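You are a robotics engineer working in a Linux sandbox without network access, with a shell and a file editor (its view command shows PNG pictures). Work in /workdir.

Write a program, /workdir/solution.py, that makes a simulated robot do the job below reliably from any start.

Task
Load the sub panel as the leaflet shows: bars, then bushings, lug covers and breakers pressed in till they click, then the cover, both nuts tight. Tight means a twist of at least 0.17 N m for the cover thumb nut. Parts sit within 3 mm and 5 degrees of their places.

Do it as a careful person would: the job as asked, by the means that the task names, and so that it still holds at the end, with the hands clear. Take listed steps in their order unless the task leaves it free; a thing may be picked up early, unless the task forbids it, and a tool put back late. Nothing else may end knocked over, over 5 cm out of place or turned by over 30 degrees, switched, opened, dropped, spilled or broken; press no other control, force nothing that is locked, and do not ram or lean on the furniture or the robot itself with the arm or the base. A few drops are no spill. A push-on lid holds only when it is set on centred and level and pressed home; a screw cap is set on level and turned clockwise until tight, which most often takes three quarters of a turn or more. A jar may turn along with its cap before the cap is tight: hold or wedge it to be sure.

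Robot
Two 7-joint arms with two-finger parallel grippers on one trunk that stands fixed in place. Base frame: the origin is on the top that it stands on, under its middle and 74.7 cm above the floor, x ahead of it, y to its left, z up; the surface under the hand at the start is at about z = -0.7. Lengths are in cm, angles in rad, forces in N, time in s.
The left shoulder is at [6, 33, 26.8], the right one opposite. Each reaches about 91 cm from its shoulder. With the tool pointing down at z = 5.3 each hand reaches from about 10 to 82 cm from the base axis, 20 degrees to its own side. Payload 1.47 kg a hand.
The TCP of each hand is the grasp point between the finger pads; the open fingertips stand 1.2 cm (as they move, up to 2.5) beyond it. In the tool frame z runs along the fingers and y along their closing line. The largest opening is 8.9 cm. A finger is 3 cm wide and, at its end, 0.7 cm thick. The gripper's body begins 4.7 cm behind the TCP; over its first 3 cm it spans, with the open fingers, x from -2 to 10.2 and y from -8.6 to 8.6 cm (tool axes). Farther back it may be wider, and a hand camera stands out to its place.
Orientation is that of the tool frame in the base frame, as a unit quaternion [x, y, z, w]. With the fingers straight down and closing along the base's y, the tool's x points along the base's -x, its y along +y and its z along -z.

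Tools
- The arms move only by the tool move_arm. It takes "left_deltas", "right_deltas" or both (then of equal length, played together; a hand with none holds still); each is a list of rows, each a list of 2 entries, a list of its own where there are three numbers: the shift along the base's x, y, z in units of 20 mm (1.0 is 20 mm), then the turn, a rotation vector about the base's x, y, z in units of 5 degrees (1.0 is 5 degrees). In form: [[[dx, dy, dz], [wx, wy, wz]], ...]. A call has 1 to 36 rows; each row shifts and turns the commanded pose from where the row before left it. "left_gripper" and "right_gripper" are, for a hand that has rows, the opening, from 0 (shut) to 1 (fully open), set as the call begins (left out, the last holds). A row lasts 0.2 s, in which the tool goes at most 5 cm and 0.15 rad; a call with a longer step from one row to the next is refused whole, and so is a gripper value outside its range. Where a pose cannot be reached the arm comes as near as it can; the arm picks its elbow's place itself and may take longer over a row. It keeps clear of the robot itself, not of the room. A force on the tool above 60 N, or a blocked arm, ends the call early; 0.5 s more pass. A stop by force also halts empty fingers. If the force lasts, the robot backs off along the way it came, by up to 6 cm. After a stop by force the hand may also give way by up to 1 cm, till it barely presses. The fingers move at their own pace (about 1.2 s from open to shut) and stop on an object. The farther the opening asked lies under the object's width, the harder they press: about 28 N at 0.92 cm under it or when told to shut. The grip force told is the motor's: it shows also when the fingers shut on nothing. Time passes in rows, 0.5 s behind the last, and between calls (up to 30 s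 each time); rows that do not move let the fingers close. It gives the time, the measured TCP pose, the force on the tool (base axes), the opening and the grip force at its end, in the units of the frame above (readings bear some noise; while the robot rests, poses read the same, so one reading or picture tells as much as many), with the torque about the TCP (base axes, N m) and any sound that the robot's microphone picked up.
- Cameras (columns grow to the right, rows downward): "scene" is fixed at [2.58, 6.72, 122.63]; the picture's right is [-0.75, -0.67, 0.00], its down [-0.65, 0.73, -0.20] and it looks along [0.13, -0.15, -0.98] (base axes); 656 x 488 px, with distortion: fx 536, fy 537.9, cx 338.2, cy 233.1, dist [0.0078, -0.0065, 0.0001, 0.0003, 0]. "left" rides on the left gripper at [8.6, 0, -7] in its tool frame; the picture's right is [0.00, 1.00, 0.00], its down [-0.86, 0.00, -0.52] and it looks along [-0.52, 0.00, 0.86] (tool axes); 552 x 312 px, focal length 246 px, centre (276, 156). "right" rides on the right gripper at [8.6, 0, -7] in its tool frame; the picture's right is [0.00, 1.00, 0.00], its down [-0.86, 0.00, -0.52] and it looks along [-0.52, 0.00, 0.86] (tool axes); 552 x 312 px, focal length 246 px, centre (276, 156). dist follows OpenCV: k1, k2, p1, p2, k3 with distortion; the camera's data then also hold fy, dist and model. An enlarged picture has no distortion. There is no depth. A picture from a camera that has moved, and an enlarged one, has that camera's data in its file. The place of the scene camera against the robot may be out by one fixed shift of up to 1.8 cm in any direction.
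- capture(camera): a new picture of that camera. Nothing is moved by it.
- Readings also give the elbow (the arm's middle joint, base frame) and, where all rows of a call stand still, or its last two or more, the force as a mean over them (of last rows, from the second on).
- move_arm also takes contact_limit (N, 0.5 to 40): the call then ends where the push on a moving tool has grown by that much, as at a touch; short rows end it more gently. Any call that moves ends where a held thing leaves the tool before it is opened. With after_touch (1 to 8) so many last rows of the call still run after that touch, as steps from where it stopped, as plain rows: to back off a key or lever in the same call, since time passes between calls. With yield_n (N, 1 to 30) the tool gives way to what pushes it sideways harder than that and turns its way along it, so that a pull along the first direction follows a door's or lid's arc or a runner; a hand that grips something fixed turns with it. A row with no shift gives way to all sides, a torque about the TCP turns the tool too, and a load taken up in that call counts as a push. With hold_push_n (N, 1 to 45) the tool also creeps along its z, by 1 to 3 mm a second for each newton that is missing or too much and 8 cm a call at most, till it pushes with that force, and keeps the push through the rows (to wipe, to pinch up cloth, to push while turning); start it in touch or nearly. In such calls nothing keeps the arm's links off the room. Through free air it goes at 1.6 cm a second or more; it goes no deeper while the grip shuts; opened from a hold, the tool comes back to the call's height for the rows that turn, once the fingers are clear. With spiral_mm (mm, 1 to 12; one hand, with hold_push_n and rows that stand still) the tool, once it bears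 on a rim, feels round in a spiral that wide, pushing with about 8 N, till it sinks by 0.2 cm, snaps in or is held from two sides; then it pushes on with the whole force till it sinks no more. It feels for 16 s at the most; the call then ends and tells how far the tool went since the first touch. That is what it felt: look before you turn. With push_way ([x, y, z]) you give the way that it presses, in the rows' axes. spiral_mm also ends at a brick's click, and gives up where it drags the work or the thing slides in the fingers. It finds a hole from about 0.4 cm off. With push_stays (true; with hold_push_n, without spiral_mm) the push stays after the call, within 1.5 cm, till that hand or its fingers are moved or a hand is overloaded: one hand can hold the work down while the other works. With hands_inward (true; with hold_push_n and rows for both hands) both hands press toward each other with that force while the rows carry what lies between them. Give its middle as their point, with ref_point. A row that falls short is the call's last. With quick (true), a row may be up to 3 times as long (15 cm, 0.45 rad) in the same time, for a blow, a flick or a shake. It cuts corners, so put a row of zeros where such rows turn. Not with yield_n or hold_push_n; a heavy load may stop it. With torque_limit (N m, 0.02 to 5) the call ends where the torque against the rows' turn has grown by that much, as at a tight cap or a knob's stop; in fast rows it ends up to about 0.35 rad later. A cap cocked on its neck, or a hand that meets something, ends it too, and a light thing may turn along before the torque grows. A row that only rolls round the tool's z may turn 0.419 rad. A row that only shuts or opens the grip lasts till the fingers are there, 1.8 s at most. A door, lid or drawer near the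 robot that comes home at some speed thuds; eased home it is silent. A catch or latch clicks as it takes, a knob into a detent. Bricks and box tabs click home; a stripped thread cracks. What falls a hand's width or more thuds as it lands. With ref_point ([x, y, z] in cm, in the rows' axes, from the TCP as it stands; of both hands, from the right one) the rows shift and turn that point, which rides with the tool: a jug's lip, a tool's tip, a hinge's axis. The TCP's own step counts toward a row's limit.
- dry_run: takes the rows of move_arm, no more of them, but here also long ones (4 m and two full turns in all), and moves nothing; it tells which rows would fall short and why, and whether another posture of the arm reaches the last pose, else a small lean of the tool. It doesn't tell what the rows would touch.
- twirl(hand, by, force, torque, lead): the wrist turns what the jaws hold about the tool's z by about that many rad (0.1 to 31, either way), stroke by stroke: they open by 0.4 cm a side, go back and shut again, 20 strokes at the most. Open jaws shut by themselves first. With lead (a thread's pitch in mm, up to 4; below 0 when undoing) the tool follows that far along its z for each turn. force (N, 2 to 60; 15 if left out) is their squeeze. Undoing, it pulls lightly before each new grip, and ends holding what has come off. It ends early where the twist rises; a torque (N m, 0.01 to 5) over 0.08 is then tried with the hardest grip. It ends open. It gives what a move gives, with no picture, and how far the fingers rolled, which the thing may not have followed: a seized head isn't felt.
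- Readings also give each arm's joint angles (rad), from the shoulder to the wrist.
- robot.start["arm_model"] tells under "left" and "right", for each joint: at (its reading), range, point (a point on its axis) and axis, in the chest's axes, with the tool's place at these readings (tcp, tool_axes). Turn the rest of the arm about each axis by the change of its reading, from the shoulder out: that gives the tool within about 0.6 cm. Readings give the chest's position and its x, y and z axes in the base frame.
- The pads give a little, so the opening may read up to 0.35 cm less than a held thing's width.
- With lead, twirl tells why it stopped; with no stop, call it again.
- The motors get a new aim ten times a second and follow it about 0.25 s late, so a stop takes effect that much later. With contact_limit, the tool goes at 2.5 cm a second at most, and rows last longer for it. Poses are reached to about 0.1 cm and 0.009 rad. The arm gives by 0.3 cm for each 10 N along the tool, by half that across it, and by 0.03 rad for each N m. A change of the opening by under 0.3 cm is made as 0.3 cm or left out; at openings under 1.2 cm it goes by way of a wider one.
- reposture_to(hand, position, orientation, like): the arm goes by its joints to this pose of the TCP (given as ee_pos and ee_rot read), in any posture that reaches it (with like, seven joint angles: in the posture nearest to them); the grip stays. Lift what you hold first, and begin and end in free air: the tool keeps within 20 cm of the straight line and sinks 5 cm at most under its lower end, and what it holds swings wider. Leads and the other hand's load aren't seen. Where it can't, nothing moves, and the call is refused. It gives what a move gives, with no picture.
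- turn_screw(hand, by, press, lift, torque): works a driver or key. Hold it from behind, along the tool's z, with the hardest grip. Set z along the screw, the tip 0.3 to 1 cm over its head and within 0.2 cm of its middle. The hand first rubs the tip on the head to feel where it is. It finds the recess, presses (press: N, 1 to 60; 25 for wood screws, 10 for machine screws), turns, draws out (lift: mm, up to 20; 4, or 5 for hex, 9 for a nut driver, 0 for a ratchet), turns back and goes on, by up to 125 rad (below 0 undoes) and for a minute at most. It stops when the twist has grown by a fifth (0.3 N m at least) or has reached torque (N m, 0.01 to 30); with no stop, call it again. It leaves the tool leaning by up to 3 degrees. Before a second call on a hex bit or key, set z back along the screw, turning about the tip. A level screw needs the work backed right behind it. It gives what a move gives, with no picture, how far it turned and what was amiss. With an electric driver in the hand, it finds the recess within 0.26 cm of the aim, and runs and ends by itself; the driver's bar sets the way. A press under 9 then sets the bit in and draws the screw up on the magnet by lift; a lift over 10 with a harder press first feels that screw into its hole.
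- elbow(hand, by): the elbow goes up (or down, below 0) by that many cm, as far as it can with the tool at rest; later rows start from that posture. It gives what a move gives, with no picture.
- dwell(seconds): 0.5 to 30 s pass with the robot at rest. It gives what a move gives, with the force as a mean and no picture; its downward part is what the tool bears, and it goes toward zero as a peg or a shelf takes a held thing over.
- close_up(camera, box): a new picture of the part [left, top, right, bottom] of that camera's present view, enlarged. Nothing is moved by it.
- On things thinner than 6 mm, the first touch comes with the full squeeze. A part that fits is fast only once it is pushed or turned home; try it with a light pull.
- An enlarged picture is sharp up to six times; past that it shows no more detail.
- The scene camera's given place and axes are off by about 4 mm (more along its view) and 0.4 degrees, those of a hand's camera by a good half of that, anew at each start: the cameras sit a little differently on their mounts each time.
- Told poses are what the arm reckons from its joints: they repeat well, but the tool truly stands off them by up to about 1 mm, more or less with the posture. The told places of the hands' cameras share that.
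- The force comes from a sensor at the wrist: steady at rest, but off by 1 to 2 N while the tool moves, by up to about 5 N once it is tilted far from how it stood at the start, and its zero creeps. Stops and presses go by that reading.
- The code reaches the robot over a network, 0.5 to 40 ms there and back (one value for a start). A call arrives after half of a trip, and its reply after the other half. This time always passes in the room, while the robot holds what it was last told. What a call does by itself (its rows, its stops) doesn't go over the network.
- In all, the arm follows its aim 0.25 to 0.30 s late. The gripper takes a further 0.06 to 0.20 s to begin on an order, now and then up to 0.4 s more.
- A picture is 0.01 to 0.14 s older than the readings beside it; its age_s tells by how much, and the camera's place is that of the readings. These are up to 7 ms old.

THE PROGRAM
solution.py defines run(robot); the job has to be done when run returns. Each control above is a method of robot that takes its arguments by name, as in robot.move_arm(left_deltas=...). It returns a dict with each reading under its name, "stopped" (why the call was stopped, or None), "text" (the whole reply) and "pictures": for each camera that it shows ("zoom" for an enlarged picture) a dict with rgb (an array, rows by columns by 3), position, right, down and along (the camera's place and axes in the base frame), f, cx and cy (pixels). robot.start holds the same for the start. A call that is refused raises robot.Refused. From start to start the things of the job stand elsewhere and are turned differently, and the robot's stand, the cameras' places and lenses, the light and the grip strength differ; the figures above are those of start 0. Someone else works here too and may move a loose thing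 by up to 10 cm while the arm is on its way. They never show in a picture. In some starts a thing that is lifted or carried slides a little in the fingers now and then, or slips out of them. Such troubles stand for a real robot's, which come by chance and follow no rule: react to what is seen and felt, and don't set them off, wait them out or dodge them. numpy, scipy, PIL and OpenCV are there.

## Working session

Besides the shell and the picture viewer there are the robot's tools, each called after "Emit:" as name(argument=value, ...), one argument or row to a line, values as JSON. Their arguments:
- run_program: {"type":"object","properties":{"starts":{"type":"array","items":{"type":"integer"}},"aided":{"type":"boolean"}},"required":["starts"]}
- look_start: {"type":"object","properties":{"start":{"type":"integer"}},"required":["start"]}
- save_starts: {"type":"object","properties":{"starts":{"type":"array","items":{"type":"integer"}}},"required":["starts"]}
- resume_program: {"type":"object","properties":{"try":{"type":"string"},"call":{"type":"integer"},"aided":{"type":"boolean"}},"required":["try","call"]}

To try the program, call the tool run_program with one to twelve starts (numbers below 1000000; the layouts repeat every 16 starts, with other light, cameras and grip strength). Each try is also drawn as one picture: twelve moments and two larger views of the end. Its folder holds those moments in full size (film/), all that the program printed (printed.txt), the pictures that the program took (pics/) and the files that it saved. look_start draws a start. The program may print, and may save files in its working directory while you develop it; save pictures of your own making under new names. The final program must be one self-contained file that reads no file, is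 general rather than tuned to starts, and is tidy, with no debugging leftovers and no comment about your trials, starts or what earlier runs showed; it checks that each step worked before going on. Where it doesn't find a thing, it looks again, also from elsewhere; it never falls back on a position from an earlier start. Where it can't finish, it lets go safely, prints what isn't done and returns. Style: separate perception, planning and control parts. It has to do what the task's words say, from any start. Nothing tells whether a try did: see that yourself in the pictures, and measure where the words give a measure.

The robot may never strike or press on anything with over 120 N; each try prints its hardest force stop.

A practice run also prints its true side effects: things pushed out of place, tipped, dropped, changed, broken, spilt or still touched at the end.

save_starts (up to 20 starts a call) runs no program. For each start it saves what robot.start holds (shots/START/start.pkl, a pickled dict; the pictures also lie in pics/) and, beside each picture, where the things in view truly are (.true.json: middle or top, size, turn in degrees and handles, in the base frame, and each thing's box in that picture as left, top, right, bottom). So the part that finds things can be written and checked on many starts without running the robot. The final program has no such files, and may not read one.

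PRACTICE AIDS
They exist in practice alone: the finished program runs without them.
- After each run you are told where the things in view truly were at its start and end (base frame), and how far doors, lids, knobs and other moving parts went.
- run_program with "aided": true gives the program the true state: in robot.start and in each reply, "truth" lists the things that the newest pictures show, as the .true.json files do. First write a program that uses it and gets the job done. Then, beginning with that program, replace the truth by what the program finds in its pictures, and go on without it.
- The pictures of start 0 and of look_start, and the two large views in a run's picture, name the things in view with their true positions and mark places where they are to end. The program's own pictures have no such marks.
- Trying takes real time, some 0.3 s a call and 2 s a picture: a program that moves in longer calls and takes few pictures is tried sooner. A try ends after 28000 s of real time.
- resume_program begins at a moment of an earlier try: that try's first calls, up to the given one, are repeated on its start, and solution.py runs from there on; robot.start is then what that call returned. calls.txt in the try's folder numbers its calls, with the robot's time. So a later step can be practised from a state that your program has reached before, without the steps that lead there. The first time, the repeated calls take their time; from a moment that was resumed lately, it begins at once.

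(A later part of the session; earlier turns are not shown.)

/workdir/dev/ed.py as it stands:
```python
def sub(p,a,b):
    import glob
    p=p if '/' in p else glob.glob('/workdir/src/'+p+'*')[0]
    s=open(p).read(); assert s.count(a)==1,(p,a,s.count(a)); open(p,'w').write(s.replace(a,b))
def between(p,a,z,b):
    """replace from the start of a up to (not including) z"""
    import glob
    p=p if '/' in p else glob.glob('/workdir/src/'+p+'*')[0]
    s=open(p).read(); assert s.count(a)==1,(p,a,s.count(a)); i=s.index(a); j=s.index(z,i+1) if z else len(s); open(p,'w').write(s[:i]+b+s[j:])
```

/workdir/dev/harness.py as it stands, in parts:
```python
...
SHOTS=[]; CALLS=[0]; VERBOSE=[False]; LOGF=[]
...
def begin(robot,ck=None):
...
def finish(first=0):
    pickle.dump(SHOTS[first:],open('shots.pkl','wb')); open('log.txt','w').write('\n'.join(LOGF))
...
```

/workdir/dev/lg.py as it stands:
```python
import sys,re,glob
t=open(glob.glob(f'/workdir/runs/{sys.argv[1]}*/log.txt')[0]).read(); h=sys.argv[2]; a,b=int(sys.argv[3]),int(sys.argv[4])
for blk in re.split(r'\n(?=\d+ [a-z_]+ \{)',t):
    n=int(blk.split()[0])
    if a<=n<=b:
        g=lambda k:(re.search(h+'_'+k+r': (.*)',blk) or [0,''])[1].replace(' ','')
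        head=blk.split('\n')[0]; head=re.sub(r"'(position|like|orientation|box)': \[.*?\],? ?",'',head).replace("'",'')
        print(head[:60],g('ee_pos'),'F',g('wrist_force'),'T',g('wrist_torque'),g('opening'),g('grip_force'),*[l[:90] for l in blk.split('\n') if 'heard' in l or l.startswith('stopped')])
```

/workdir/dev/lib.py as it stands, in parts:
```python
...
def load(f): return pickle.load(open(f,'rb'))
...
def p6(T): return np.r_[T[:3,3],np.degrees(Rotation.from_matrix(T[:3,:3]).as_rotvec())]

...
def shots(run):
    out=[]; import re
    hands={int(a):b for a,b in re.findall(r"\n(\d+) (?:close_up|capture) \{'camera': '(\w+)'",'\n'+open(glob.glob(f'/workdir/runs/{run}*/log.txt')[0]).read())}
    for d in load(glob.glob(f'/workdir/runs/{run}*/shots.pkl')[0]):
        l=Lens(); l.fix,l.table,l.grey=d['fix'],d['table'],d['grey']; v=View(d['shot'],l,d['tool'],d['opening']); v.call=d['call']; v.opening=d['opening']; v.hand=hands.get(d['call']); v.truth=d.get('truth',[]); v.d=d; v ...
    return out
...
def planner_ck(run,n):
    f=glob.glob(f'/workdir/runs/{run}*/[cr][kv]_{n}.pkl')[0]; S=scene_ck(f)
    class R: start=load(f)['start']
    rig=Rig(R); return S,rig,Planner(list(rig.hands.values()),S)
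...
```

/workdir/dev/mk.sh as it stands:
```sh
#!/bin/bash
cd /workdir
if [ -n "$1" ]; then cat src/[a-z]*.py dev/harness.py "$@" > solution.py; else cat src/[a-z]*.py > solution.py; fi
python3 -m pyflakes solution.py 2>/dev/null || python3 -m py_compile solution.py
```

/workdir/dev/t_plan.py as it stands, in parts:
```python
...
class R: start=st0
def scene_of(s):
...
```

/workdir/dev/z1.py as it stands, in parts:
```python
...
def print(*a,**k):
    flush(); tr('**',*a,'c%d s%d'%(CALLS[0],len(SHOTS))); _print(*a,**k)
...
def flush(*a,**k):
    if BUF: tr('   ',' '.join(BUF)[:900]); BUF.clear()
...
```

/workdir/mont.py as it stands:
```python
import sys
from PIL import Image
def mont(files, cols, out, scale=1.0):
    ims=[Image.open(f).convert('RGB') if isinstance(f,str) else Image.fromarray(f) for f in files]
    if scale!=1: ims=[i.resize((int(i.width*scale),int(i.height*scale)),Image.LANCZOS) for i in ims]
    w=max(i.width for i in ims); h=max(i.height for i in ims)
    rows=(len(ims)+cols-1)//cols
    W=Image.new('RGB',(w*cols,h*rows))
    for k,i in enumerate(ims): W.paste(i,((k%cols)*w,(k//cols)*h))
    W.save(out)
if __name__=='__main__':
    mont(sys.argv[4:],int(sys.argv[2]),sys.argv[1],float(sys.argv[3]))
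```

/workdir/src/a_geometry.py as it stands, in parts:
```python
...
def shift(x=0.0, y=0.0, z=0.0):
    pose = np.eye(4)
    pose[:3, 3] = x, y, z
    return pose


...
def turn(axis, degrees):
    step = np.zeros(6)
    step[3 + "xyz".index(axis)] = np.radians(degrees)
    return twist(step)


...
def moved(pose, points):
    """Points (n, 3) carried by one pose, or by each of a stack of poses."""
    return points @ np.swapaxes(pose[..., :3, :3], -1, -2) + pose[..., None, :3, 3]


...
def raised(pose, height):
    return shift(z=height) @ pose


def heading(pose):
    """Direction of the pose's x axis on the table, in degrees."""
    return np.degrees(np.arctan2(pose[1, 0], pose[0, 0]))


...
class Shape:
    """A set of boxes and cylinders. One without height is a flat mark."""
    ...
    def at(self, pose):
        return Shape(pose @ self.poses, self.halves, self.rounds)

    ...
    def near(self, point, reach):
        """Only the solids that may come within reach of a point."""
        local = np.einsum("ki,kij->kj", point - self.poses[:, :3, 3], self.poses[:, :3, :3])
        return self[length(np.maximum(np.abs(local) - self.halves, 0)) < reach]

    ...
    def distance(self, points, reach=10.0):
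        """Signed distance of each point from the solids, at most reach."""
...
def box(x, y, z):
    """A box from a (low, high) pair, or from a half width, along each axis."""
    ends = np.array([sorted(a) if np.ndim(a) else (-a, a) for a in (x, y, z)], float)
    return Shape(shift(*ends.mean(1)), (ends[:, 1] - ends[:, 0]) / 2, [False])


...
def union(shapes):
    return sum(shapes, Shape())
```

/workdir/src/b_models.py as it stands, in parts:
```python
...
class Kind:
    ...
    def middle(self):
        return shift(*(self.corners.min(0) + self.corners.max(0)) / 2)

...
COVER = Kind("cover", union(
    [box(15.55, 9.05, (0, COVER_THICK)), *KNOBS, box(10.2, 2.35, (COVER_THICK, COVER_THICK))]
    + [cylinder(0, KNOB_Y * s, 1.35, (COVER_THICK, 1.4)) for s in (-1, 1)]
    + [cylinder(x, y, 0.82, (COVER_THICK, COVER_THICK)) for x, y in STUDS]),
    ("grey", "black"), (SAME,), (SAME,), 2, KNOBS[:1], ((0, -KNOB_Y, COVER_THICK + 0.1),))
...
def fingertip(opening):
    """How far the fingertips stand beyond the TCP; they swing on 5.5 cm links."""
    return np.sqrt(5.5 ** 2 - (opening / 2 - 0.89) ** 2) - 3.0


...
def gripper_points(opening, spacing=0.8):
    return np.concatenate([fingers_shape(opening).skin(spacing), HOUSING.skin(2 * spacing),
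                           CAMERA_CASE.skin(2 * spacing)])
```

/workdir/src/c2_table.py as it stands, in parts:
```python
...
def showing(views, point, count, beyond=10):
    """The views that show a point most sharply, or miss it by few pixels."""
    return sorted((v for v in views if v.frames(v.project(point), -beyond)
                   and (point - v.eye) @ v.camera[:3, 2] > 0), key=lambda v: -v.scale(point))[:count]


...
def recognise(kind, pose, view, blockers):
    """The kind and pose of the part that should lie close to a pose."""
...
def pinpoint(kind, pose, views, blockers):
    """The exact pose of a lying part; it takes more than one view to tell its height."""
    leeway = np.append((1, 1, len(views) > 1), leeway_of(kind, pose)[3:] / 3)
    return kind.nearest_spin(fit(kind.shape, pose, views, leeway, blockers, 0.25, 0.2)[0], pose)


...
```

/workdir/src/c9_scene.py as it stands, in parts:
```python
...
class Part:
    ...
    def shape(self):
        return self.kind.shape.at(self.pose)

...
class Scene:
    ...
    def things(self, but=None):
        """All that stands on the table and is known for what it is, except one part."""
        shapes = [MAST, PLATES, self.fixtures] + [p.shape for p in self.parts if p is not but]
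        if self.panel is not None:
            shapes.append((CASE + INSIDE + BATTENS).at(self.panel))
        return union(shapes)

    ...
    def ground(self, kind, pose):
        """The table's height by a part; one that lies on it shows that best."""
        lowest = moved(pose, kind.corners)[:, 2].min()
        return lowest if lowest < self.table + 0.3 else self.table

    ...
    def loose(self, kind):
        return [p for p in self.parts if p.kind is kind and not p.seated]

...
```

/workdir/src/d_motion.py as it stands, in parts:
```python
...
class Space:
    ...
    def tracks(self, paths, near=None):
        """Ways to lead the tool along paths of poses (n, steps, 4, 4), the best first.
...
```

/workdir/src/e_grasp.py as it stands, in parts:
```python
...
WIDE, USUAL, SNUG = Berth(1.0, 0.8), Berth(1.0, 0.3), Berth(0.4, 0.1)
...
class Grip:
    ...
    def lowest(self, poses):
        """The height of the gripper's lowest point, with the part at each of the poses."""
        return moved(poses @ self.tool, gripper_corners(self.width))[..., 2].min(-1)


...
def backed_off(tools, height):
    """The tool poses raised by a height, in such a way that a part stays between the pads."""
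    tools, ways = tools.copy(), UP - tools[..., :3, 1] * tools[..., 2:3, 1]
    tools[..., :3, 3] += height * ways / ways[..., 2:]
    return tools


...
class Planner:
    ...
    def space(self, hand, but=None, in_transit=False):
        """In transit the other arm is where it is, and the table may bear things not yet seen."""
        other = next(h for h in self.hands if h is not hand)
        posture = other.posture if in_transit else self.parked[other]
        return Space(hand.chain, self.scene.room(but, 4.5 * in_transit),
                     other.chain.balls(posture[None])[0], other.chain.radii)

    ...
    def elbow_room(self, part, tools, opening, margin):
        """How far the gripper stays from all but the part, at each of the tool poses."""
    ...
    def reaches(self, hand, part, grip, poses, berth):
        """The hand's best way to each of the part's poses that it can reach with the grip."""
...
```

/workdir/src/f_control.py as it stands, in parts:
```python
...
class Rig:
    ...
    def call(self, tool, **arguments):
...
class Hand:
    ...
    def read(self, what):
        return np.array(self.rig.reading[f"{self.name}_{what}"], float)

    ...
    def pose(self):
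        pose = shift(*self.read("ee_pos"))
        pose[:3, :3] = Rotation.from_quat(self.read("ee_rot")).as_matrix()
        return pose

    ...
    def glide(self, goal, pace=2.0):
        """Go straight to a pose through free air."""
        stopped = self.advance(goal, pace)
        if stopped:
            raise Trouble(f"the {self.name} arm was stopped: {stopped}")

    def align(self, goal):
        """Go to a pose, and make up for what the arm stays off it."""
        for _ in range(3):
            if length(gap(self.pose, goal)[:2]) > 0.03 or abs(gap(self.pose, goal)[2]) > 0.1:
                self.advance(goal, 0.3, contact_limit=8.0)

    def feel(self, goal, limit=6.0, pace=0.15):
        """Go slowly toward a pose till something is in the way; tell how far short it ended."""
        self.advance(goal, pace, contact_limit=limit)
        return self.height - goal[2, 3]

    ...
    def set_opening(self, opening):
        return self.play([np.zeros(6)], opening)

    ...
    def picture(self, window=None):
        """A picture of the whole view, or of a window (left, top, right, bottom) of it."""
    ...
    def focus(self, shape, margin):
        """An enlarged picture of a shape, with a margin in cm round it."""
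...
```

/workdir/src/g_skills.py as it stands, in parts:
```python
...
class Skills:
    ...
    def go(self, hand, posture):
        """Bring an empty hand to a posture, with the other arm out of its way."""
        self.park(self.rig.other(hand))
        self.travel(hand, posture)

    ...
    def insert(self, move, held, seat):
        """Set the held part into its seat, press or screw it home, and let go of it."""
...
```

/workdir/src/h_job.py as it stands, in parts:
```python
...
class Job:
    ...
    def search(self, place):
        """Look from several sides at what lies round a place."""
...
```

```bash
cd /workdir/dev; cat > r.py <<'E'
from lib import *
V=shots('040_start24')
for t in V[200].truth:
    if 'cover' in t['name'] and 'lug' not in t['name'] and 'nut' not in t['name']: print(t)
for i in (218,238,258):
  for t in V[i].truth:
    if 'cover' in t['name'] and 'lug' not in t['name'] and 'nut' not in t['name']: print(i,{k:v for k,v in t.items() if k!='box'})
c=showing(V[:72],np.array([22,11,1.]),6,-30)+showing(V[202:218],np.array([30,8,1.]),3,-10)
print([v.number for v in c])
ims=[v.rgb for v in c]
while len(ims)<9: ims.append(ims[0]*0)
cv2.imwrite('/workdir/pics/a.png',np.vstack([np.hstack(ims[k:k+3]) for k in (0,3,6)])[...,::-1])
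for s in range(16):
    for t in json.load(open(glob.glob(f'/workdir/shots/{s}/**/*scene*.true.json',recursive=True)[0]))['things'] if 0 else []: pass
E
python3 r.py; python3 lg.py 040_start20 left 866 872 | cut -c1-200; ls ../shots/8 ../shots/8/pics
```

```text
{'name': 'gray panel cover', 'centre': [19.6, 13.3, 1.9], 'size': [31.0, 18.0, 2.6], 'yaw': 177.0, 'tilt': 5, 'foot_top_z': [-0.7, 4.4]}
{'name': 'panel cover rest', 'centre': [24.7, 8.1, 0.0], 'size': [10.0, 22.0, 1.4], 'yaw': -75.0, 'tilt': 180, 'foot_top_z': [-0.7, 0.7]}
218 {'name': 'gray panel cover', 'centre': [27.5, 12.1, 1.7], 'size': [31.0, 18.0, 2.6], 'yaw': -168.0, 'tilt': 5, 'foot_top_z': [-0.7, 4.0]}
218 {'name': 'panel cover rest', 'centre': [33.8, 2.7, 0.0], 'size': [10.0, 22.0, 1.4], 'yaw': -93.0, 'tilt': 180, 'foot_top_z': [-0.7, 0.7]}
238 {'name': 'gray panel cover', 'centre': [29.9, 12.7, 1.6], 'size': [31.0, 18.0, 2.6], 'yaw': -174.0, 'tilt': 7, 'foot_top_z': [-0.7, 4.0]}
238 {'name': 'panel cover rest', 'centre': [35.6, 2.3, 0.0], 'size': [10.0, 22.0, 1.4], 'yaw': -99.0, 'tilt': 180, 'foot_top_z': [-0.7, 0.7]}
258 {'name': 'gray panel cover', 'centre': [29.8, 12.9, 1.6], 'size': [31.0, 18.0, 2.6], 'yaw': -175.0, 'tilt': 6, 'foot_top_z': [-0.7, 3.9]}
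258 {'name': 'panel cover rest', 'centre': [35.6, 2.3, 0.0], 'size': [10.0, 22.0, 1.4], 'yaw': -99.0, 'tilt': 180, 'foot_top_z': [-0.7, 0.7]}
[63, 36, 18, 30, 56, 215, 209, 205]
866 move_arm {} [36.08,45.26,8.04] F [-0.6,-1.4,-0.7] T [0.17,-0.1,0.0] 3.16 0.1
867 move_arm {contact_limit: 6.0} [36.03,45.23,3.61] F [-0.5,-1.3,-0.8] T [0.16,-0.08,0.01] 3.16 0.0
868 close_up {camera: left, }  F  T   
869 move_arm {contact_limit: 8.0} [36.06,45.24,3.63] F [-0.4,-1.3,-0.7] T [0.17,-0.06,0.01] 3.16 0.0
870 move_arm {contact_limit: 8.0} [36.1,45.15,3.55] F [-0.8,-1.0,2.0] T [0.16,-0.05,0.03] 3.19 0.3
871 move_arm {contact_limit: 8.0} [36.08,45.15,3.56] F [0.7,-1.2,1.8] T [0.15,-0.08,0.01] 3.16 0.0
872 move_arm {left_gripper: 0.10923423423423421} [36.04,45.18,3.62] F [0.4,-1.7,2.7] T [0.19,-0.02,0.08] 2.15 28.0
../shots/8:
pics
start.pkl

../shots/8/pics:
000_left.json
000_left.png
000_left.true.json
000_right.json
000_right.png
000_right.true.json
000_scene.json
000_scene.png
000_scene.true.json
```

View /workdir/pics/a.png

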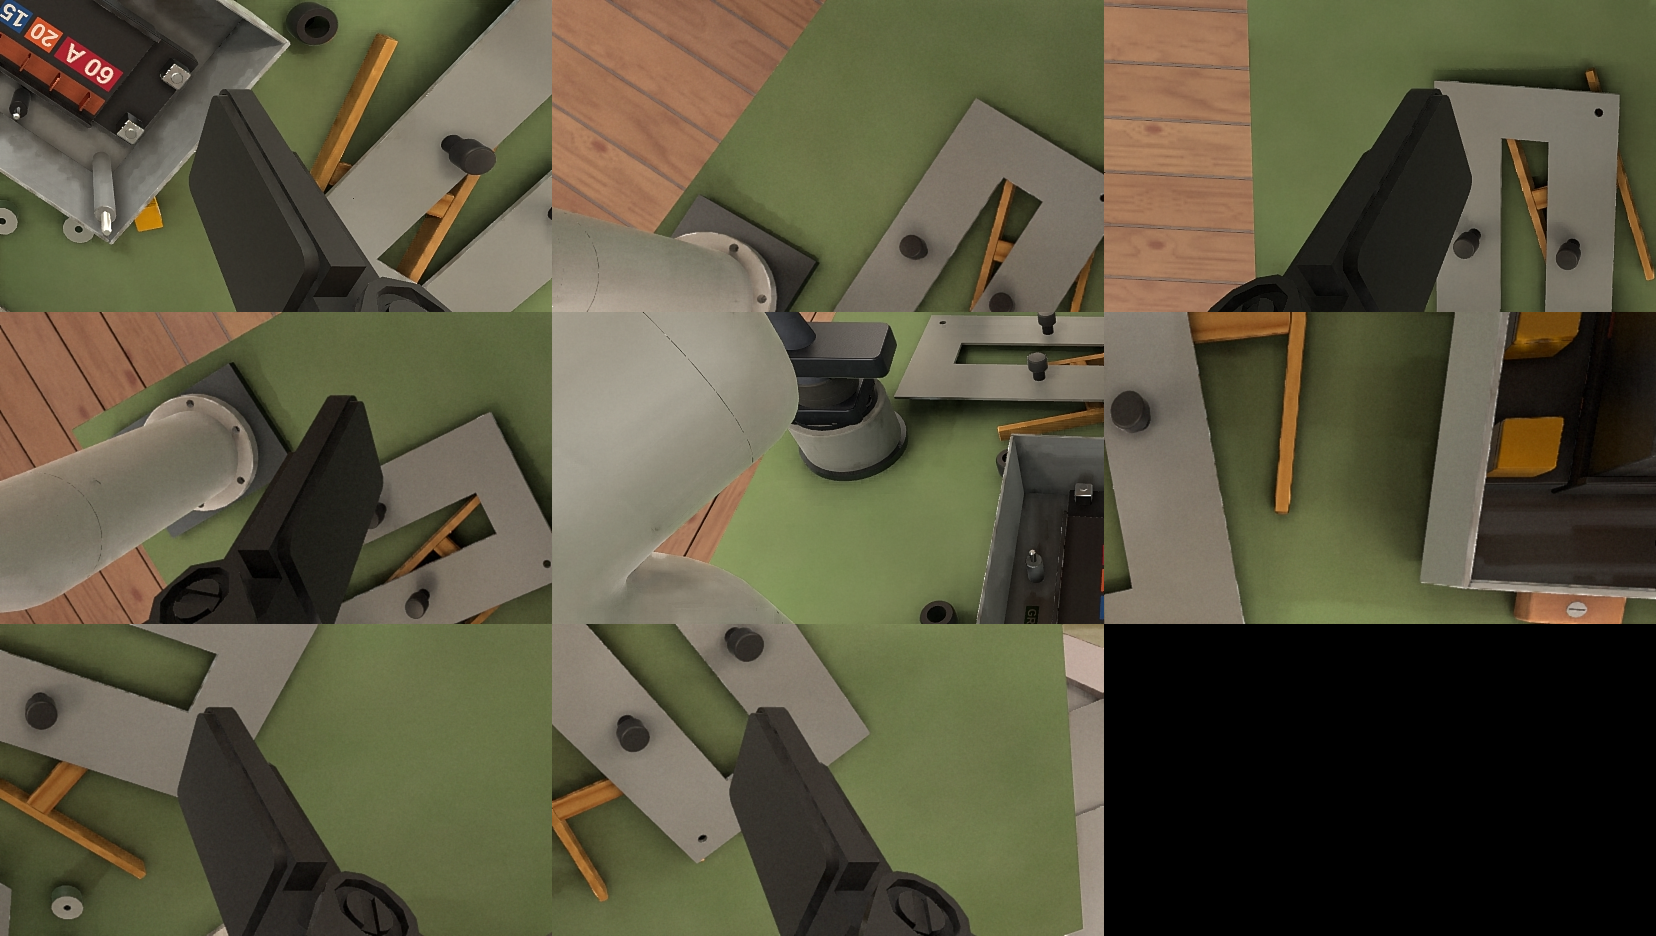

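```bash
cd /workdir/dev; python3 lg.py 040_start20 left 872 882 | cut -c1-200; for a in "21 900" "23 901" "25 1267"; do set -- $a; echo $1; python3 lg.py 040_start$1 left $2 $(($2+40)) | grep -A6 "contact_limit: 12" | cut -c1-200; done; echo 17;  python3 lg.py 039 left 1081 1120 | grep -A6 "contact_limit: 12" | cut -c1-200; python3 lg.py 040_start24 right 1100 1500 | grep -A1 "contact_limit: 12" | grep -v "\[7.9\|\[8.0\|--" | cut -c1-150 | head -12
```

```text
872 move_arm {left_gripper: 0.10923423423423421} [36.04,45.18,3.62] F [0.4,-1.7,2.7] T [0.19,-0.02,0.08] 2.15 28.0
873 close_up {camera: left, }  F  T   
874 move_arm {contact_limit: 12.0} [35.99,45.21,5.5] F [-0.3,-1.4,-4.5] T [0.2,-0.22,0.01] 2.15 27.6
875 move_arm {} [35.99,45.16,12.65] F [-0.3,-1.2,-4.5] T [0.19,-0.24,0.01] 2.15 27.8
876 reposture_to {hand: left, } [40.09,21.82,16.33] F [-0.4,-1.1,-4.5] T [-0.06,-0.1,0.01] 2.15 28.1
877 reposture_to {hand: left, } [26.49,-0.09,20.18] F [-0.4,-1.3,-4.6] T [0.16,0.13,0.01] 2.15 28.0
878 move_arm {} [26.64,-0.07,20.27] F [-0.2,-1.3,-4.3] T [0.15,0.14,0.0] 2.15 27.8
879 move_arm {contact_limit: 6.0} [26.53,-0.17,15.34] F [-0.5,-1.4,-4.4] T [0.17,0.1,0.0] 2.15 28.3
880 close_up {camera: left, }  F  T   
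881 close_up {camera: left, }  F  T   
882 move_arm {contact_limit: 6.0} [26.44,-0.2,13.92] F [-0.4,-1.4,-4.5] T [0.17,0.12,0.02] 2.15 28.4
21
916 move_arm {contact_limit: 12.0} [49.02,52.99,5.64] F [-0.5,-0.5,-4.0] T [-0.11,-0.11,0.03] 2.15 28.2
917 move_arm {} [48.77,53.75,12.91] F [-0.3,-0.6,-4.0] T [-0.09,-0.07,0.01] 2.15 28.3
918 reposture_to {hand: left, } [47.58,30.22,17.37] F [-0.5,-0.2,-4.0] T [-0.1,-0.2,0.03] 2.15 27.9
919 reposture_to {hand: left, } [35.77,13.64,19.92] F [-0.3,-0.2,-4.2] T [0.02,-0.23,0.02] 2.15 27.6
920 move_arm {} [35.82,13.65,19.9] F [-0.1,-0.2,-4.0] T [0.02,-0.19,0.02] 2.15 27.5
921 move_arm {contact_limit: 6.0} [35.81,13.65,14.92] F [-0.7,-0.2,-4.4] T [0.02,-0.29,0.01] 2.15 27.7
922 close_up {camera: left, }  F  T   
23
921 move_arm {contact_limit: 12.0} [35.53,44.22,5.64] F [0.4,0.0,-4.6] T [0.15,0.21,0.0] 2.17 27.8
922 move_arm {} [35.5,44.19,12.78] F [0.5,0.2,-4.6] T [0.12,0.21,0.0] 2.17 27.9
923 reposture_to {hand: left, } [42.25,11.18,23.77] F [0.3,0.0,-4.6] T [0.13,-0.16,0.01] 2.17 27.6
924 reposture_to {hand: left, } [36.5,-1.01,20.35] F [0.4,0.0,-4.4] T [0.01,-0.17,0.01] 2.17 27.8
925 move_arm {} [36.57,-0.95,20.44] F [0.7,0.2,-4.9] T [-0.01,-0.14,0.0] 2.17 27.9
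926 move_arm {contact_limit: 6.0} [36.56,-0.94,15.53] F [0.7,0.2,-4.3] T [-0.02,-0.14,-0.01] 2.17 27.9
927 close_up {camera: left, }  F  T   
25
1280 move_arm {contact_limit: 12.0} [33.17,59.39,5.49] F [0.2,0.6,-3.5] T [0.04,0.18,0.01] 2.16 28.0
1281 move_arm {} [32.81,59.61,12.64] F [0.4,0.7,-3.7] T [0.03,0.21,0.01] 2.16 27.6
1282 reposture_to {hand: left, } [38.91,38.97,36.12] F [-0.4,1.4,-3.8] T [-0.03,-0.1,-0.06] 2.16 28.0
1283 reposture_to {hand: left, } [31.18,13.19,20.46] F [-0.1,0.5,-4.0] T [-0.07,-0.19,0.0] 2.16 27.7
1284 move_arm {} [31.32,13.22,20.66] F [0.2,0.7,-3.7] T [-0.09,-0.15,0.01] 2.16 27.8
1285 move_arm {contact_limit: 6.0} [31.36,13.24,15.57] F [0.1,0.7,-3.7] T [-0.09,-0.18,0.02] 2.16 28.6
1286 close_up {camera: left, }  F  T   
17
1097 move_arm {contact_limit: 12.0} [39.87,37.66,5.15] F [0.6,-0.2,-4.4] T [0.27,0.05,0.01] 2.16 28.6
1098 move_arm {} [39.99,38.38,12.58] F [0.7,0.3,-4.5] T [0.2,0.06,0.01] 2.16 27.6
1099 reposture_to {hand: left, } [40.62,13.84,16.52] F [0.6,0.0,-4.4] T [-0.13,-0.01,0.02] 2.2 27.7
1100 reposture_to {hand: left, } [23.57,-7.59,20.53] F [1.2,-0.3,-4.6] T [0.04,0.38,0.01] 2.16 28.0
1101 move_arm {} [23.67,-7.26,20.62] F [0.6,-0.1,-4.3] T [0.04,0.31,0.02] 2.16 27.5
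1102 move_arm {contact_limit: 6.0} [23.71,-7.42,15.65] F [0.7,-0.1,-4.6] T [0.05,0.33,0.02] 2.16 28.0
1103 close_up {camera: left, }  F  T   
1104 move_arm {contact_limit: 12.0} [30.48,10.48,6.57] F [-1.0,-1.1,-7.8] T [-0.19,-0.14,0.01] 2.19 28.2
1105 move_arm {} [30.49,11.04,11.93] F [-1.2,-0.6,0.3] T [0.08,-0.16,0.01] 1.04 0.1 stopped in row 4 (right hand): the held thing left the tool; the c
1152 move_arm {contact_limit: 12.0} [30.34,10.35,6.49] F [-1.1,-0.7,-8.5] T [-0.19,-0.15,0.02] 2.19 28.8
1153 move_arm {} [30.37,10.95,12.24] F [-0.9,-0.5,0.0] T [0.08,-0.13,0.0] 1.04 0.0 stopped in row 4 (right hand): the held thing left the tool; the co
1198 move_arm {contact_limit: 12.0} [29.92,10.14,6.6] F [-0.7,-0.5,-8.2] T [-0.12,-0.13,-0.02] 2.19 28.0
1199 move_arm {} [29.94,10.72,11.81] F [-0.9,-0.4,0.1] T [0.07,-0.14,0.01] 1.04 0.0 stopped in row 4 (right hand): the held thing left the tool; the c
1246 move_arm {contact_limit: 12.0} [29.65,10.03,6.55] F [-0.9,-1.0,-7.7] T [-0.17,-0.08,0.01] 2.19 27.9
1247 move_arm {} [29.72,10.67,12.24] F [-0.9,-0.4,0.2] T [0.08,-0.14,0.0] 0.65 0.0 stopped in row 4 (right hand): the held thing left the tool; the co
1294 move_arm {contact_limit: 12.0} [29.63,9.87,6.52] F [-0.5,-0.4,-8.1] T [-0.19,-0.11,0.02] 2.19 27.7
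1295 move_arm {} [29.58,10.43,11.92] F [-0.7,-0.4,0.0] T [0.07,-0.1,0.0] 1.0 0.0 stopped in row 4 (right hand): the held thing left the tool; the comm
1342 move_arm {contact_limit: 12.0} [29.44,9.56,6.55] F [-0.3,-0.8,-8.1] T [-0.18,-0.09,-0.03] 2.19 28.0
1343 move_arm {} [29.44,10.1,12.23] F [-0.9,-0.4,-0.1] T [0.07,-0.13,0.01] 1.0 0.0 stopped in row 4 (right hand): the held thing left the tool; the co
```

```bash
cd /workdir/dev; cat > wt.py <<'E'
import re,sys,glob,json
for run in sys.argv[1:]:
    d=glob.glob(f'/workdir/runs/{run}*')[0]; t=open(d+'/log.txt').read()
    B={int(b.split()[0]):b for b in re.split(r'\n(?=\d+ [a-z_]+ \{)',t)}
    out=[]
    for l in open(d+'/trace.txt'):
        m=re.match(r'(\w.*?) (left|right) (SEAT|to).* c(\d+) t',l)
        if not m: continue
        h=m[2]; F=lambda n:json.loads(re.search(h+'_wrist_force: (.*)',B[n])[1])[2]
        n=int(m[4])+1
        try:
            while 'contact_limit\': 6' not in B[n].split('\n')[0]: n+=1
            f0=F(n)
            while 'contact_limit\': 12' not in B[n].split('\n')[0]: n+=1
            out.append('%s:%.1f'%(m[1][:3].strip(),f0-F(n+1)))
        except Exception: pass
    print(run,' '.join(out[:30]))
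E
python3 wt.py 039 040_start20 040_start21 040_start23 040_start24 040_start25
```

```text
039 neu:1.0 gro:1.5 bus:0.0 bus:0.3 lug:1.3 lug:0.5 lug:0.2 lug:0.7 60:1.9 60:2.8 20:1.5 20:1.3 15:1.1 15:1.5 15:1.1 30:2.6 30:2.0 30:1.7 30:2.6 GFI:0.9 GFI:2.2 15:1.4 15:0.6 15:1.5 15:0.7 cov:4.3 thu:0.5 thu:0.5
040_start20 neu:0.5 gro:0.8 bus:0.9 bus:0.1 lug:0.4 lug:0.3 60:3.7 60:3.6 60:4.1 20:2.2 20:2.0 20:2.0 15:2.0 15:1.8 30:4.4 30:4.1 GFI:2.0 GFI:1.7 15:1.5 15:1.7 cov:3.9 thu:0.3 thu:0.7 thu:0.6 thu:0.6 thu:0.7 thu:0.7 thu:0.5 thu:0.5 thu:0.5
040_start21 neu:0.7 gro:1.6 bus:0.4 bus:0.1 lug:-0.2 lug:0.0 60:1.4 60:1.4 20:0.8 20:0.9 20:0.9 15:0.6 15:1.1 15:1.3 30:1.4 30:1.4 30:1.7 GFI:0.8 GFI:0.9 15:1.1 15:0.9 15:1.0 cov:3.8 thu:0.2 thu:0.6
040_start23 neu:0.8 gro:1.2 bus:0.4 bus:-0.3 bus:0.3 lug:0.0 lug:0.1 lug:0.1 lug:0.1 60:2.4 60:2.5 60:2.7 20:1.0 20:1.6 15:1.6 15:1.2 30:2.4 30:2.7 GFI:0.4 GFI:0.4 15:1.4 15:1.7 cov:4.6 thu:0.1 thu:0.7 thu:0.7 thu:0.7 thu:0.2 thu:0.3 thu:0.0
040_start24 neu:1.1 gro:2.2 bus:0.3 bus:1.4 bus:0.3 lug:0.4 lug:0.2 lug:0.0 60:2.1 60:2.0 20:1.5 20:0.9 15:1.1 30:2.2 30:2.6 GFI:1.3 GFI:1.1 15:0.9 15:1.3 cov:-3.6 cov:3.7 cov:-0.1 cov:-0.8 cov:-0.2 cov:-0.1 cov:0.0 cov:0.1 cov:0.2 cov:0.2 cov:0.1
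040_start25 neu:0.0 neu:0.0 neu:0.2 neu:-0.2 neu:0.3 neu:0.0 neu:0.0 neu:0.0 neu:0.0 neu:0.1 neu:0.7 neu:0.7 gro:2.5 bus:0.5 bus:0.3 lug:0.0 lug:0.1 60:1.1 60:1.4 20:1.1 20:0.9 20:0.7 15:0.5 15:1.0 30:1.6 30:1.5 GFI:0.9 GFI:0.5 15:1.1 15:1.0
```

```bash
cd /workdir/dev; grep -h "FINGERTIP" ../runs/040*/trace.txt ../runs/039*/trace.txt | sed 's/.*|//' | cut -c1-200 | head; grep -c FINGERTIP ../runs/040*/trace.txt; cat > r.py <<'E'
from t_plan import *
REST=union(box((4.2*s,5*s),11,(0,1.4)) for s in (-1,1))+box(5,0.8,(0,1.4))
for s in range(16,32):
    S=scene_of(s); L=load(f'/workdir/data/survey{s}.pkl')
    t=[t for p in L for t in p['st'].get('truth',[]) if 'rest' in t['name']]
    c=S.loose(COVER)[0]; R=REST.at(shift(*t[0]['centre'][:2],S.table)@turn('z',t[0]['yaw'])) if t else Shape()
    o=[]
    for sg in (1,-1):
        e=moved(c.pose,np.array([[x,sg*y,0] for x in (-1.5,-.7,0,.7,1.5) for y in (9,9.6,10.2)])); h=e[6,2]-S.table; e[:,2]=S.table+0.7
        o.append('h%.1f rest%.1f'%(h,R.distance(e).min()))
    print(s,c.middle[:2].round(),round(heading(c.pose)),o)
E
python3 r.py
```

```text
 0.01/4 -0.00/12(4) -0.01/19(6) 0.01/24(8) -0.11/26(5) -0.19/30(8) -0.27/34(8) -0.35/36(7) -0.42/39(7) -0.41/6(9) -0.36/4(7) -0.35/4(6) -0.30/3(6) -0.23/1(6) FINGERTIP 0.85/5 0.84/12 0.84/17(5) 0.84/2
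 0.23/6 0.21/11 0.21/14 0.20/20(7) 0.20/23(7) 0.20/27(5) 0.19/31(7) 0.18/35(6) 0.11/37(5) 0.08/40(5) 0.02/43(5) -0.00/45 -0.10/49 -0.09/16(14) -0.08/9(14) -0.07/5(13) -0.00/4(9) 0.02/4(5) FINGERTIP 1.
 -0.12/5 -0.13/11(4) -0.13/14(5) -0.14/19(6) -0.16/22(6) -0.74/16 -0.73/5(4) -0.72/2(6) -0.72/3 -0.72/2 -0.71/0 FINGERTIP 1.19/4 1.18/10 1.17/14(5) 1.17/19(6) 1.16/22(6) 1.15/26(5) 1.15/29(7) 1.12/33(
 -0.06/4 -0.08/10(5) -0.08/16(7) -0.08/19(7) -0.10/22(6) -0.14/25(6) -0.32/26(5) -0.32/8(5) -0.31/3(6) -0.31/4(4) -0.31/1(4) -0.31/1(4) FINGERTIP 1.18/4 1.17/9 1.16/13(5) 1.15/19(6) 1.15/22(6) 1.14/27
 0.10/5 0.09/11 0.10/14(5) 0.09/19(6) 0.08/21(6) -0.02/23 -0.22/24(5) -0.25/27(5) -0.28/30(6) -0.33/33(6) -0.32/14(7) -0.31/6(10) -0.31/4(7) -0.30/5(5) -0.25/2(5) FINGERTIP 0.85/3 0.84/8 0.87/12(5) 0.
 0.13/6 0.13/10 0.13/14(5) 0.12/19(7) 0.03/20(6) -0.11/21 -0.17/24(4) -0.21/27(4) -0.24/30 -0.29/35(6) -0.32/38(6) -0.33/41(6) -0.34/43(5) -0.40/47(5) -0.39/17(15) -0.38/10(16) -0.37/8(12) -0.32/6(8) 
 0.09/6 0.09/10 0.08/16(6) 0.07/19(5) 0.05/25(8) -0.68/13 -0.67/5(5) -0.66/4 -0.64/-0(6) -0.65/3 -0.64/2 FINGERTIP 1.08/4 1.07/10 1.06/14(5) 1.05/19(6) 1.05/23(7) 1.02/29(9) 1.02/31(6) 0.93/35(7)! 0.9
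../runs/040_start18/trace.txt:0
../runs/040_start20/trace.txt:2
../runs/040_start21/trace.txt:0
../runs/040_start22/trace.txt:0
../runs/040_start23/trace.txt:0
../runs/040_start24/trace.txt:2
../runs/040_start25/trace.txt:0
../runs/040_start26/trace.txt:0
16 [46. 40.] 97 ['h1.3 rest-0.1', 'h1.0 rest4.9']
17 [39. 33.] 166 ['h2.1 rest-0.1', 'h0.4 rest9.0']
18 [45. 56.] 163 ['h1.4 rest-0.4', 'h1.4 rest6.9']
19 [34. 73.] 166 ['h1.8 rest0.2', 'h0.3 rest10.0']
20 [31. 45.] 98 ['h1.3 rest-0.2', 'h1.3 rest-0.4']
21 [48. 58.] 11 ['h0.2 rest8.3', 'h2.3 rest-0.4']
22 [45. 22.] 175 ['h1.5 rest3.1', 'h1.2 rest4.6']
23 [39. 41.] 44 ['h1.2 rest7.0', 'h1.4 rest-0.4']
24 [20. 13.] 178 ['h0.9 rest0.6', 'h3.2 rest9.6']
25 [37. 56.] 48 ['h0.7 rest8.2', 'h1.6 rest0.8']
26 [40. 34.] 176 ['h1.4 rest2.2', 'h1.3 rest4.7']
27 [26. 16.] 174 ['h0.8 rest4.7', 'h0.7 rest2.7']
28 [48. 37.] 175 ['h1.8 rest0.5', 'h0.0 rest10.0']
29 [37. 16.] 81 ['h0.3 rest4.2', 'h0.1 rest-0.4']
30 [27. 56.] 21 ['h0.7 rest8.0', 'h1.9 rest1.2']
31 [20. 66.] 173 ['h1.7 rest2.1', 'h0.2 rest10.0']
```

```bash
cd /workdir/dev; head -2 ../runs/040_start24/trace.txt | cut -c1-200; ls ../runs/040_start24 | head -8; cat > x1.py <<'E'
def run(robot):
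    job=begin(robot,'/workdir/runs/040_start24/ck_%d.pkl'%CK); S=job.scene; sk=job.skills; pl=job.planner; part=S.loose(COVER)[0]
    def truth(hand):
        v=hand.picture(); t=[t for t in TRUTH[0] if t['name']=='gray panel cover']; return (t[0]['centre'],t[0]['tilt'],t[0]['yaw']) if t else (None,99,0)
    def at(x,y,z,yaw,w,lean=0,aside=0): return shift(x,y,z)@turn('z',yaw)@turn('y',180)@turn('x',lean)@shift(aside,0,-fingertip(w))
    tests=[('inside',at(0,0,1.0,0,6.0),5.0,7.4),('x-closing',at(0,-5+1.0,0.33,90,2.17),3.2,0.9),('diag',at(0,-5,0.33,55,2.17,0,-1.0),3.2,0.9)]
    try:
      for name,tool,op,to in tests:
        opts=[(r.cost,h,g,r) for h in job.hands for roll in (0,180) for g in [Grip(tool@turn('z',roll),op-0.4,0)] for r in pl.reaches(h,part,g,part.pose@COVER.spins,SNUG)]
        if not opts: tr(name,'no reach'); continue
        _,hand,g,r=min(opts,key=lambda o:o[0]); hand.set_opening(op); sk.go(hand,r.posture)
        bl=S.things(part).near(part.middle,20); views=[hand.focus(COVER.shape.at(r.pose),2)]; _,seen=recognise(COVER,r.pose,views[0],bl)
        for hgt in (4.5,0):
            T=seen@g.tool; hand.glide(backed_off(T,hgt+4.5)); sh=hand.feel(backed_off(T,hgt),pace=0.4); views.append(hand.focus(COVER.shape.at(seen),1)); seen=pinpoint(COVER,seen,views,bl)
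        hand.align(seen@g.tool); idle=hand.force; hand.set_opening(to); T=hand.pose
        tr(name,hand.name,'short %.2f'%sh,'open',hand.opening,'grip',hand.read('grip_force'),f(hand.force-idle,1),truth(hand),'s%d'%len(SHOTS))
        for hgt in (1,2,3.5,5,5.01,5,5.01):
            hand.glide(raised(T,hgt),0.5)
            if hgt>4: job.rig.call('dwell',seconds=4)
            t=truth(hand); tr('  ',hgt,hand.opening,f(hand.force-idle,1),t)
            if (hand.force-idle)[2]>-2 and hgt>1: break
        hand.feel(T,12,0.2); hand.set_opening(op); hand.glide(backed_off(hand.pose,9)); part.pose=seen
    except Trouble as e: tr('FAILED',e)
    finally: flush(); finish()
E
ls ../runs/040_start24/ck_1??.pkl
```

```text
  review [32 0] c100 t176 gone [] new  missing [] strays 5
neutral bar right SEAT from [57.0 -59.4 0.1] up1.0 w1.1 tilt0 cost13 c100 t178
calls.txt
ck_100.pkl
ck_1048.pkl
ck_1084.pkl
ck_1130.pkl
ck_1178.pkl
ck_1224.pkl
ck_1272.pkl
../runs/040_start24/ck_100.pkl
../runs/040_start24/ck_135.pkl
../runs/040_start24/ck_179.pkl
```

```bash
cd /workdir; (echo "CK=100"; cat dev/x1.py) > dev/x.py; dev/mk.sh dev/z1.py dev/x.py; sed -n 98,102p runs/040_start24/calls.txt | cut -c1-100; python3 dev/lg.py 040_start24 left 99 102 | cut -c1-60
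```

```text
98 74.5 s close_up
99 74.5 s close_up
100 74.5 s close_up
101 103.7 s move_arm
102 106.4 s reposture_to
99 close_up {camera: right, }  F  T   
100 close_up {camera: right, }  F  T   
101 move_arm {right_gripper: 0.23648648648648649} [8.02,66.0
102 reposture_to {hand: right, } [8.02,66.02,36.03] F [-0.4,
```

Emit:
resume_program(
  try="040_start24",
  call=100,
  aided=true,
)

```text
start 24: the program ran to its end; ended at 215 s after 102 calls; force stops 0; side effects: none; picture: runs/042_start24/film.png
truly, at the start (base frame, cm): silver neutral bar middle [56.9, -59.2, 0.1], turned 120.0 degrees; copper ground bar middle [44.0, -62.8, 0.1], turned 78.0 degrees; gray panel cover middle [19.6, 13.3, 1.9], turned 177.0 degrees; black double breaker middle [37.9, -46.8, 1.8], turned 17.0 degrees; gray single breaker middle [23.7, -61.2, 0.5], turned 31.0 degrees; black single breaker middle [42.3, -34.9, 2.6], turned 166.0 degrees; gray double breaker middle [10.9, -71.6, 1.8], turned -145.0 degrees; white single breaker middle [21.7, -49.8, 0.5], turned -51.0 degrees; black single breaker middle [34.4, -60.3, 0.5], turned -67.0 degrees; black cable bushing middle [17.2, -4.5, 0.5], turned -115.0 degrees; yellow lug cover middle [38.8, -18.1, 0.4], turned 6.0 degrees; cover thumb nut middle [44.5, -14.6, 0.1], turned -121.0 degrees; black cable bushing middle [12.5, -22.3, 0.5], turned 90.0 degrees; yellow lug cover middle [36.8, -5.2, 0.4], turned 49.0 degrees; cover thumb nut middle [41.3, -8.9, 0.1], turned 75.0 degrees; leaflet middle [61.4, -24.3, 12.6], turned -97.0 degrees
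truly, at the end (base frame, cm): silver neutral bar middle [56.9, -59.2, 0.1], turned 120.0 degrees; copper ground bar middle [44.0, -62.8, 0.1], turned 78.0 degrees; gray panel cover middle [19.6, 14.3, 1.8], turned 180.0 degrees; black double breaker middle [37.9, -46.8, 1.8], turned 17.0 degrees; gray single breaker middle [23.7, -61.2, 0.5], turned 31.0 degrees; black single breaker middle [42.3, -34.9, 2.6], turned 166.0 degrees; white single breaker middle [21.7, -49.8, 0.5], turned -51.0 degrees; black single breaker middle [34.4, -60.3, 0.5], turned -67.0 degrees; black cable bushing middle [17.2, -4.5, 0.5], turned -115.0 degrees; yellow lug cover middle [38.8, -18.1, 0.4], turned 6.0 degrees; black cable bushing middle [12.5, -22.3, 0.5], turned 90.0 degrees; yellow lug cover middle [36.8, -5.2, 0.4], turned 49.0 degrees; cover thumb nut middle [41.3, -8.9, 0.1], turned 75.0 degrees; panel cover rest middle [24.6, 7.5, 0.0], turned -76.0 degrees
```

```bash
cd /workdir/runs; cat $(ls -d 0* | tail -1)/trace.txt
```

```text
  seen [0.00 -0.02 -0.04] [0 0 0] s0  [-0.00 -0.00 0.02]0.94 [0.01 0.01 0.01]0.90
inside left short -0.09 open 7.4 grip 0.1 [-2.1 2.3 -1.5] ([19.6, 13.5, 1.9], 5, 177.0) s4
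   1 7.36 [-1.0 2.6 0.7] ([19.6, 13.5, 1.9], 5, 177.0)
   2 7.36 [-0.8 1.9 -1.2] ([19.6, 13.5, 1.8], 5, 177.0)
  seen [-0.17 0.88 -0.05] [0 0 4] s6  [-0.00 -0.01 0.00]0.92 [0.02 0.00 0.00]0.89
x-closing right short 0.04 open 2.16 grip 27.8 [0.6 0.0 0.1] ([19.4, 14.2, 1.8], 5, -178.0) s10
   1 2.16 [0.5 -0.4 -6.1] ([19.4, 14.1, 2.2], 11, -179.0)
   2 2.16 [-0.6 0.1 -6.4] ([19.4, 14.0, 2.9], 15, -179.0)
   3.5 2.16 [-0.1 0.3 -6.4] ([19.5, 13.9, 3.8], 22, -179.0)
   5 2.16 [0.3 0.0 -6.2] ([19.5, 13.6, 4.7], 28, -179.0)
   5.01 2.16 [-0.1 0.1 -6.2] ([19.4, 13.6, 4.7], 28, -179.0)
   5 2.16 [-0.5 -0.8 -5.6] ([19.5, 13.6, 4.7], 28, -179.0)
   5.01 2.16 [0.1 0.1 -6.3] ([19.5, 13.6, 4.7], 28, -179.0)
  seen [0.03 0.03 -0.03] [0 0 -1] s17  [0.02 -0.00 -0.00]0.94 [0.02 -0.00 0.02]0.86
diag right short 0.01 open 2.16 grip 28.1 [0.1 -0.2 1.5] ([19.5, 14.2, 1.8], 5, -179.0) s21
   1 2.16 [-0.9 0.3 -5.6] ([19.5, 14.1, 2.1], 10, -179.0)
   2 2.16 [-0.1 -0.4 -7.1] ([19.6, 14.0, 2.9], 15, -179.0)
   3.5 2.19 [0.0 -0.3 -7.2] ([19.5, 13.9, 3.9], 20, -179.0)
   5 2.19 [-0.8 -0.1 -7.5] ([19.3, 13.7, 4.9], 24, -178.0)
   5.01 2.19 [0.1 0.3 -8.0] ([19.4, 13.7, 4.9], 24, -178.0)
   5 2.19 [0.1 0.5 -8.0] ([19.4, 13.7, 4.9], 24, -178.0)
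   5.01 2.19 [-0.4 0.4 -7.7] ([19.3, 13.7, 5.0], 24, -179.0)
```

```bash
cd /workdir; python3 - <<'E'
import sys; sys.path.insert(0,'dev')
from ed import *
between('dev/x1.py',"    tests=[","    try:","""    def edge(lean,z0=0.35):
        a=np.radians(lean); u=np.array([np.cos(a),-np.sin(a)]); A=np.array([3.92,2.5]); B=np.array([9.0,0]); w=(B-A)@u
        tip=np.array([3.92-(2.5-z0)*np.tan(a),z0])+u*w/2
        return shift(0,*tip)@turn('x',-lean)@turn('y',180)@shift(z=-fingertip(w)),w+1.0,w-1.2
    tests=[('edge12',*edge(12)),('edge5',*edge(5)),('edge8',*edge(8))]
""")
sub('dev/x1.py',"            if (hand.force","            if hgt==5.01: cv2.imwrite('%s.png'%name,SHOTS[-1]['shot']['rgb'][...,::-1])\n            if (hand.force")
E
(echo "CK=100"; cat dev/x1.py) > dev/x.py; dev/mk.sh dev/z1.py dev/x.py
```

```text
(no output)
```

Emit:
resume_program(
  try="040_start24",
  call=100,
  aided=true,
)

```text
start 24: the program ran to its end; ended at 74 s after 0 calls; force stops 0; side effects: none; picture: runs/043_start24/film.png
truly, at the start (base frame, cm): silver neutral bar middle [56.9, -59.2, 0.1], turned 120.0 degrees; copper ground bar middle [44.0, -62.8, 0.1], turned 78.0 degrees; gray panel cover middle [19.6, 13.3, 1.9], turned 177.0 degrees; black double breaker middle [37.9, -46.8, 1.8], turned 17.0 degrees; gray single breaker middle [23.7, -61.2, 0.5], turned 31.0 degrees; black single breaker middle [42.3, -34.9, 2.6], turned 166.0 degrees; gray double breaker middle [10.9, -71.6, 1.8], turned -145.0 degrees; white single breaker middle [21.7, -49.8, 0.5], turned -51.0 degrees; black single breaker middle [34.4, -60.3, 0.5], turned -67.0 degrees; black cable bushing middle [17.2, -4.5, 0.5], turned -115.0 degrees; yellow lug cover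 middle [38.8, -18.1, 0.4], turned 6.0 degrees; cover thumb nut middle [44.5, -14.6, 0.1], turned -121.0 degrees; black cable bushing middle [12.5, -22.3, 0.5], turned 90.0 degrees; yellow lug cover middle [36.8, -5.2, 0.4], turned 49.0 degrees; cover thumb nut middle [41.3, -8.9, 0.1], turned 75.0 degrees; leaflet middle [61.4, -24.3, 12.6], turned -97.0 degrees
truly, at the end (base frame, cm): silver neutral bar middle [56.9, -59.2, 0.1], turned 120.0 degrees; copper ground bar middle [44.0, -62.8, 0.1], turned 78.0 degrees; gray panel cover middle [19.6, 13.3, 1.9], turned 177.0 degrees; black double breaker middle [37.9, -46.8, 1.8], turned 17.0 degrees; gray single breaker middle [23.7, -61.2, 0.5], turned 31.0 degrees; black single breaker middle [42.3, -34.9, 2.6], turned 166.0 degrees; white single breaker middle [21.7, -49.8, 0.5], turned -51.0 degrees; black single breaker middle [34.4, -60.3, 0.5], turned -67.0 degrees; black cable bushing middle [17.2, -4.5, 0.5], turned -115.0 degrees; cover thumb nut middle [44.5, -14.6, 0.1], turned -121.0 degrees; black cable bushing middle [12.5, -22.3, 0.5], turned 90.0 degrees; yellow lug cover middle [36.8, -5.2, 0.4], turned 49.0 degrees; cover thumb nut middle [41.3, -8.9, 0.1], turned 75.0 degrees; panel cover rest middle [24.7, 8.1, 0.0], turned -75.0 degrees; leaflet middle [61.4, -24.3, 12.6], turned -97.0 degrees
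```

```bash
cd /workdir/runs; cat $(ls -d 0* | tail -1)/trace.txt
```

```text
edge12 no reach
edge5 no reach
edge8 no reach
```

```bash
cd /workdir/dev; cat > r.py <<'E'
from lib import *
S,rig,pl=planner_ck('040_start24',100); part=S.loose(COVER)[0]
def edge(lean,z0=0.35):
        a=np.radians(lean); u=np.array([np.cos(a),-np.sin(a)]); A=np.array([3.92,2.5]); B=np.array([9.0,0]); w=(B-A)@u
        tip=np.array([3.92-(2.5-z0)*np.tan(a),z0])+u*w/2
        return shift(0,*tip)@turn('x',-lean)@turn('y',180)@shift(z=-fingertip(w)),w
T,w=edge(12); print(w)
for P in part.pose@COVER.spins:
  for roll in (0,180):
    g=Grip(T@turn('z',roll),w,0); t=P@g.tool
    print(t[:3,3],g.lowest(P),S.ground(COVER,P),pl.elbow_room(part,t[None],round(w+1,1),0.1),S.strays.distance(moved(t,gripper_points(6.5))).min(),[len(pl.space(h,part).tracks(t[None,None])) for h in pl.hands])
print([(p6(a)[[0,1,5]].round(1),h.round(1)) for a,h in zip(S.strays.poses,S.strays.halves)])
E
python3 r.py
```

```text
Traceback (most recent call last):
  File "/workdir/dev/r.py", line 2, in <module>
    S,rig,pl=planner_ck('040_start24',100); part=S.loose(COVER)[0]
                                                 ~~~~~~~~~~~~~~^^^
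IndexError: list index out of range
```

```bash
cd /workdir/dev; sed -i 's/f=glob.glob(f.\/workdir\/runs\/{run}\*\/\[cr\]\[kv\]_{n}.pkl.)\[0\]/f=sorted(glob.glob(f"\/workdir\/runs\/{run}*\/[cr][kv]_{n}.pkl"))[0]/' lib.py; python3 r.py
```

```text
5.488769038772131
[19.226  6.863  3.033] 0.4248385516688473 -0.8120632008447685 [-0.338] -0.64883614 [8, 7]
[19.226  6.863  3.033] 0.4248385516688473 -0.8120632008447685 [-0.649] -0.64883614 [8, 7]
[19.858 19.989  1.786] -1.381551877685927 -0.8120632008447687 [0.761] 10.0 [1, 0]
[19.858 19.989  1.786] -1.381551877685927 -0.8120632008447687 [0.761] 9.856505 [1, 0]
[(array([22.5,  3.1, 14.9]), array([7.5, 1.1, 1.2])), (array([35.2,  9.9,  0. ]), array([1.4, 4.8, 1.2])), (array([ 7.6,  4.8, 87.1]), array([1. , 3. , 1.2])), (array([ 1.1,  6.9, 90. ]), array([1. , 1.5, 1.2])), (array([  8.8, -75. ,  45. ]), array([0.5, 0.5, 1.2]))]
```

```bash
cd /workdir; sed -i 's/part=S.loose(COVER)\[0\]$/part=S.loose(COVER)[0]; S.strays=Shape()/; s/tests=\[(.edge12.*/tests=[("edge9",*edge(9)),("edge5",*edge(5)),("edge5hi",*edge(5,0.55))]/' dev/x1.py; (echo "CK=100"; cat dev/x1.py) > dev/x.py; dev/mk.sh dev/z1.py dev/x.py
```

```text
(no output)
```

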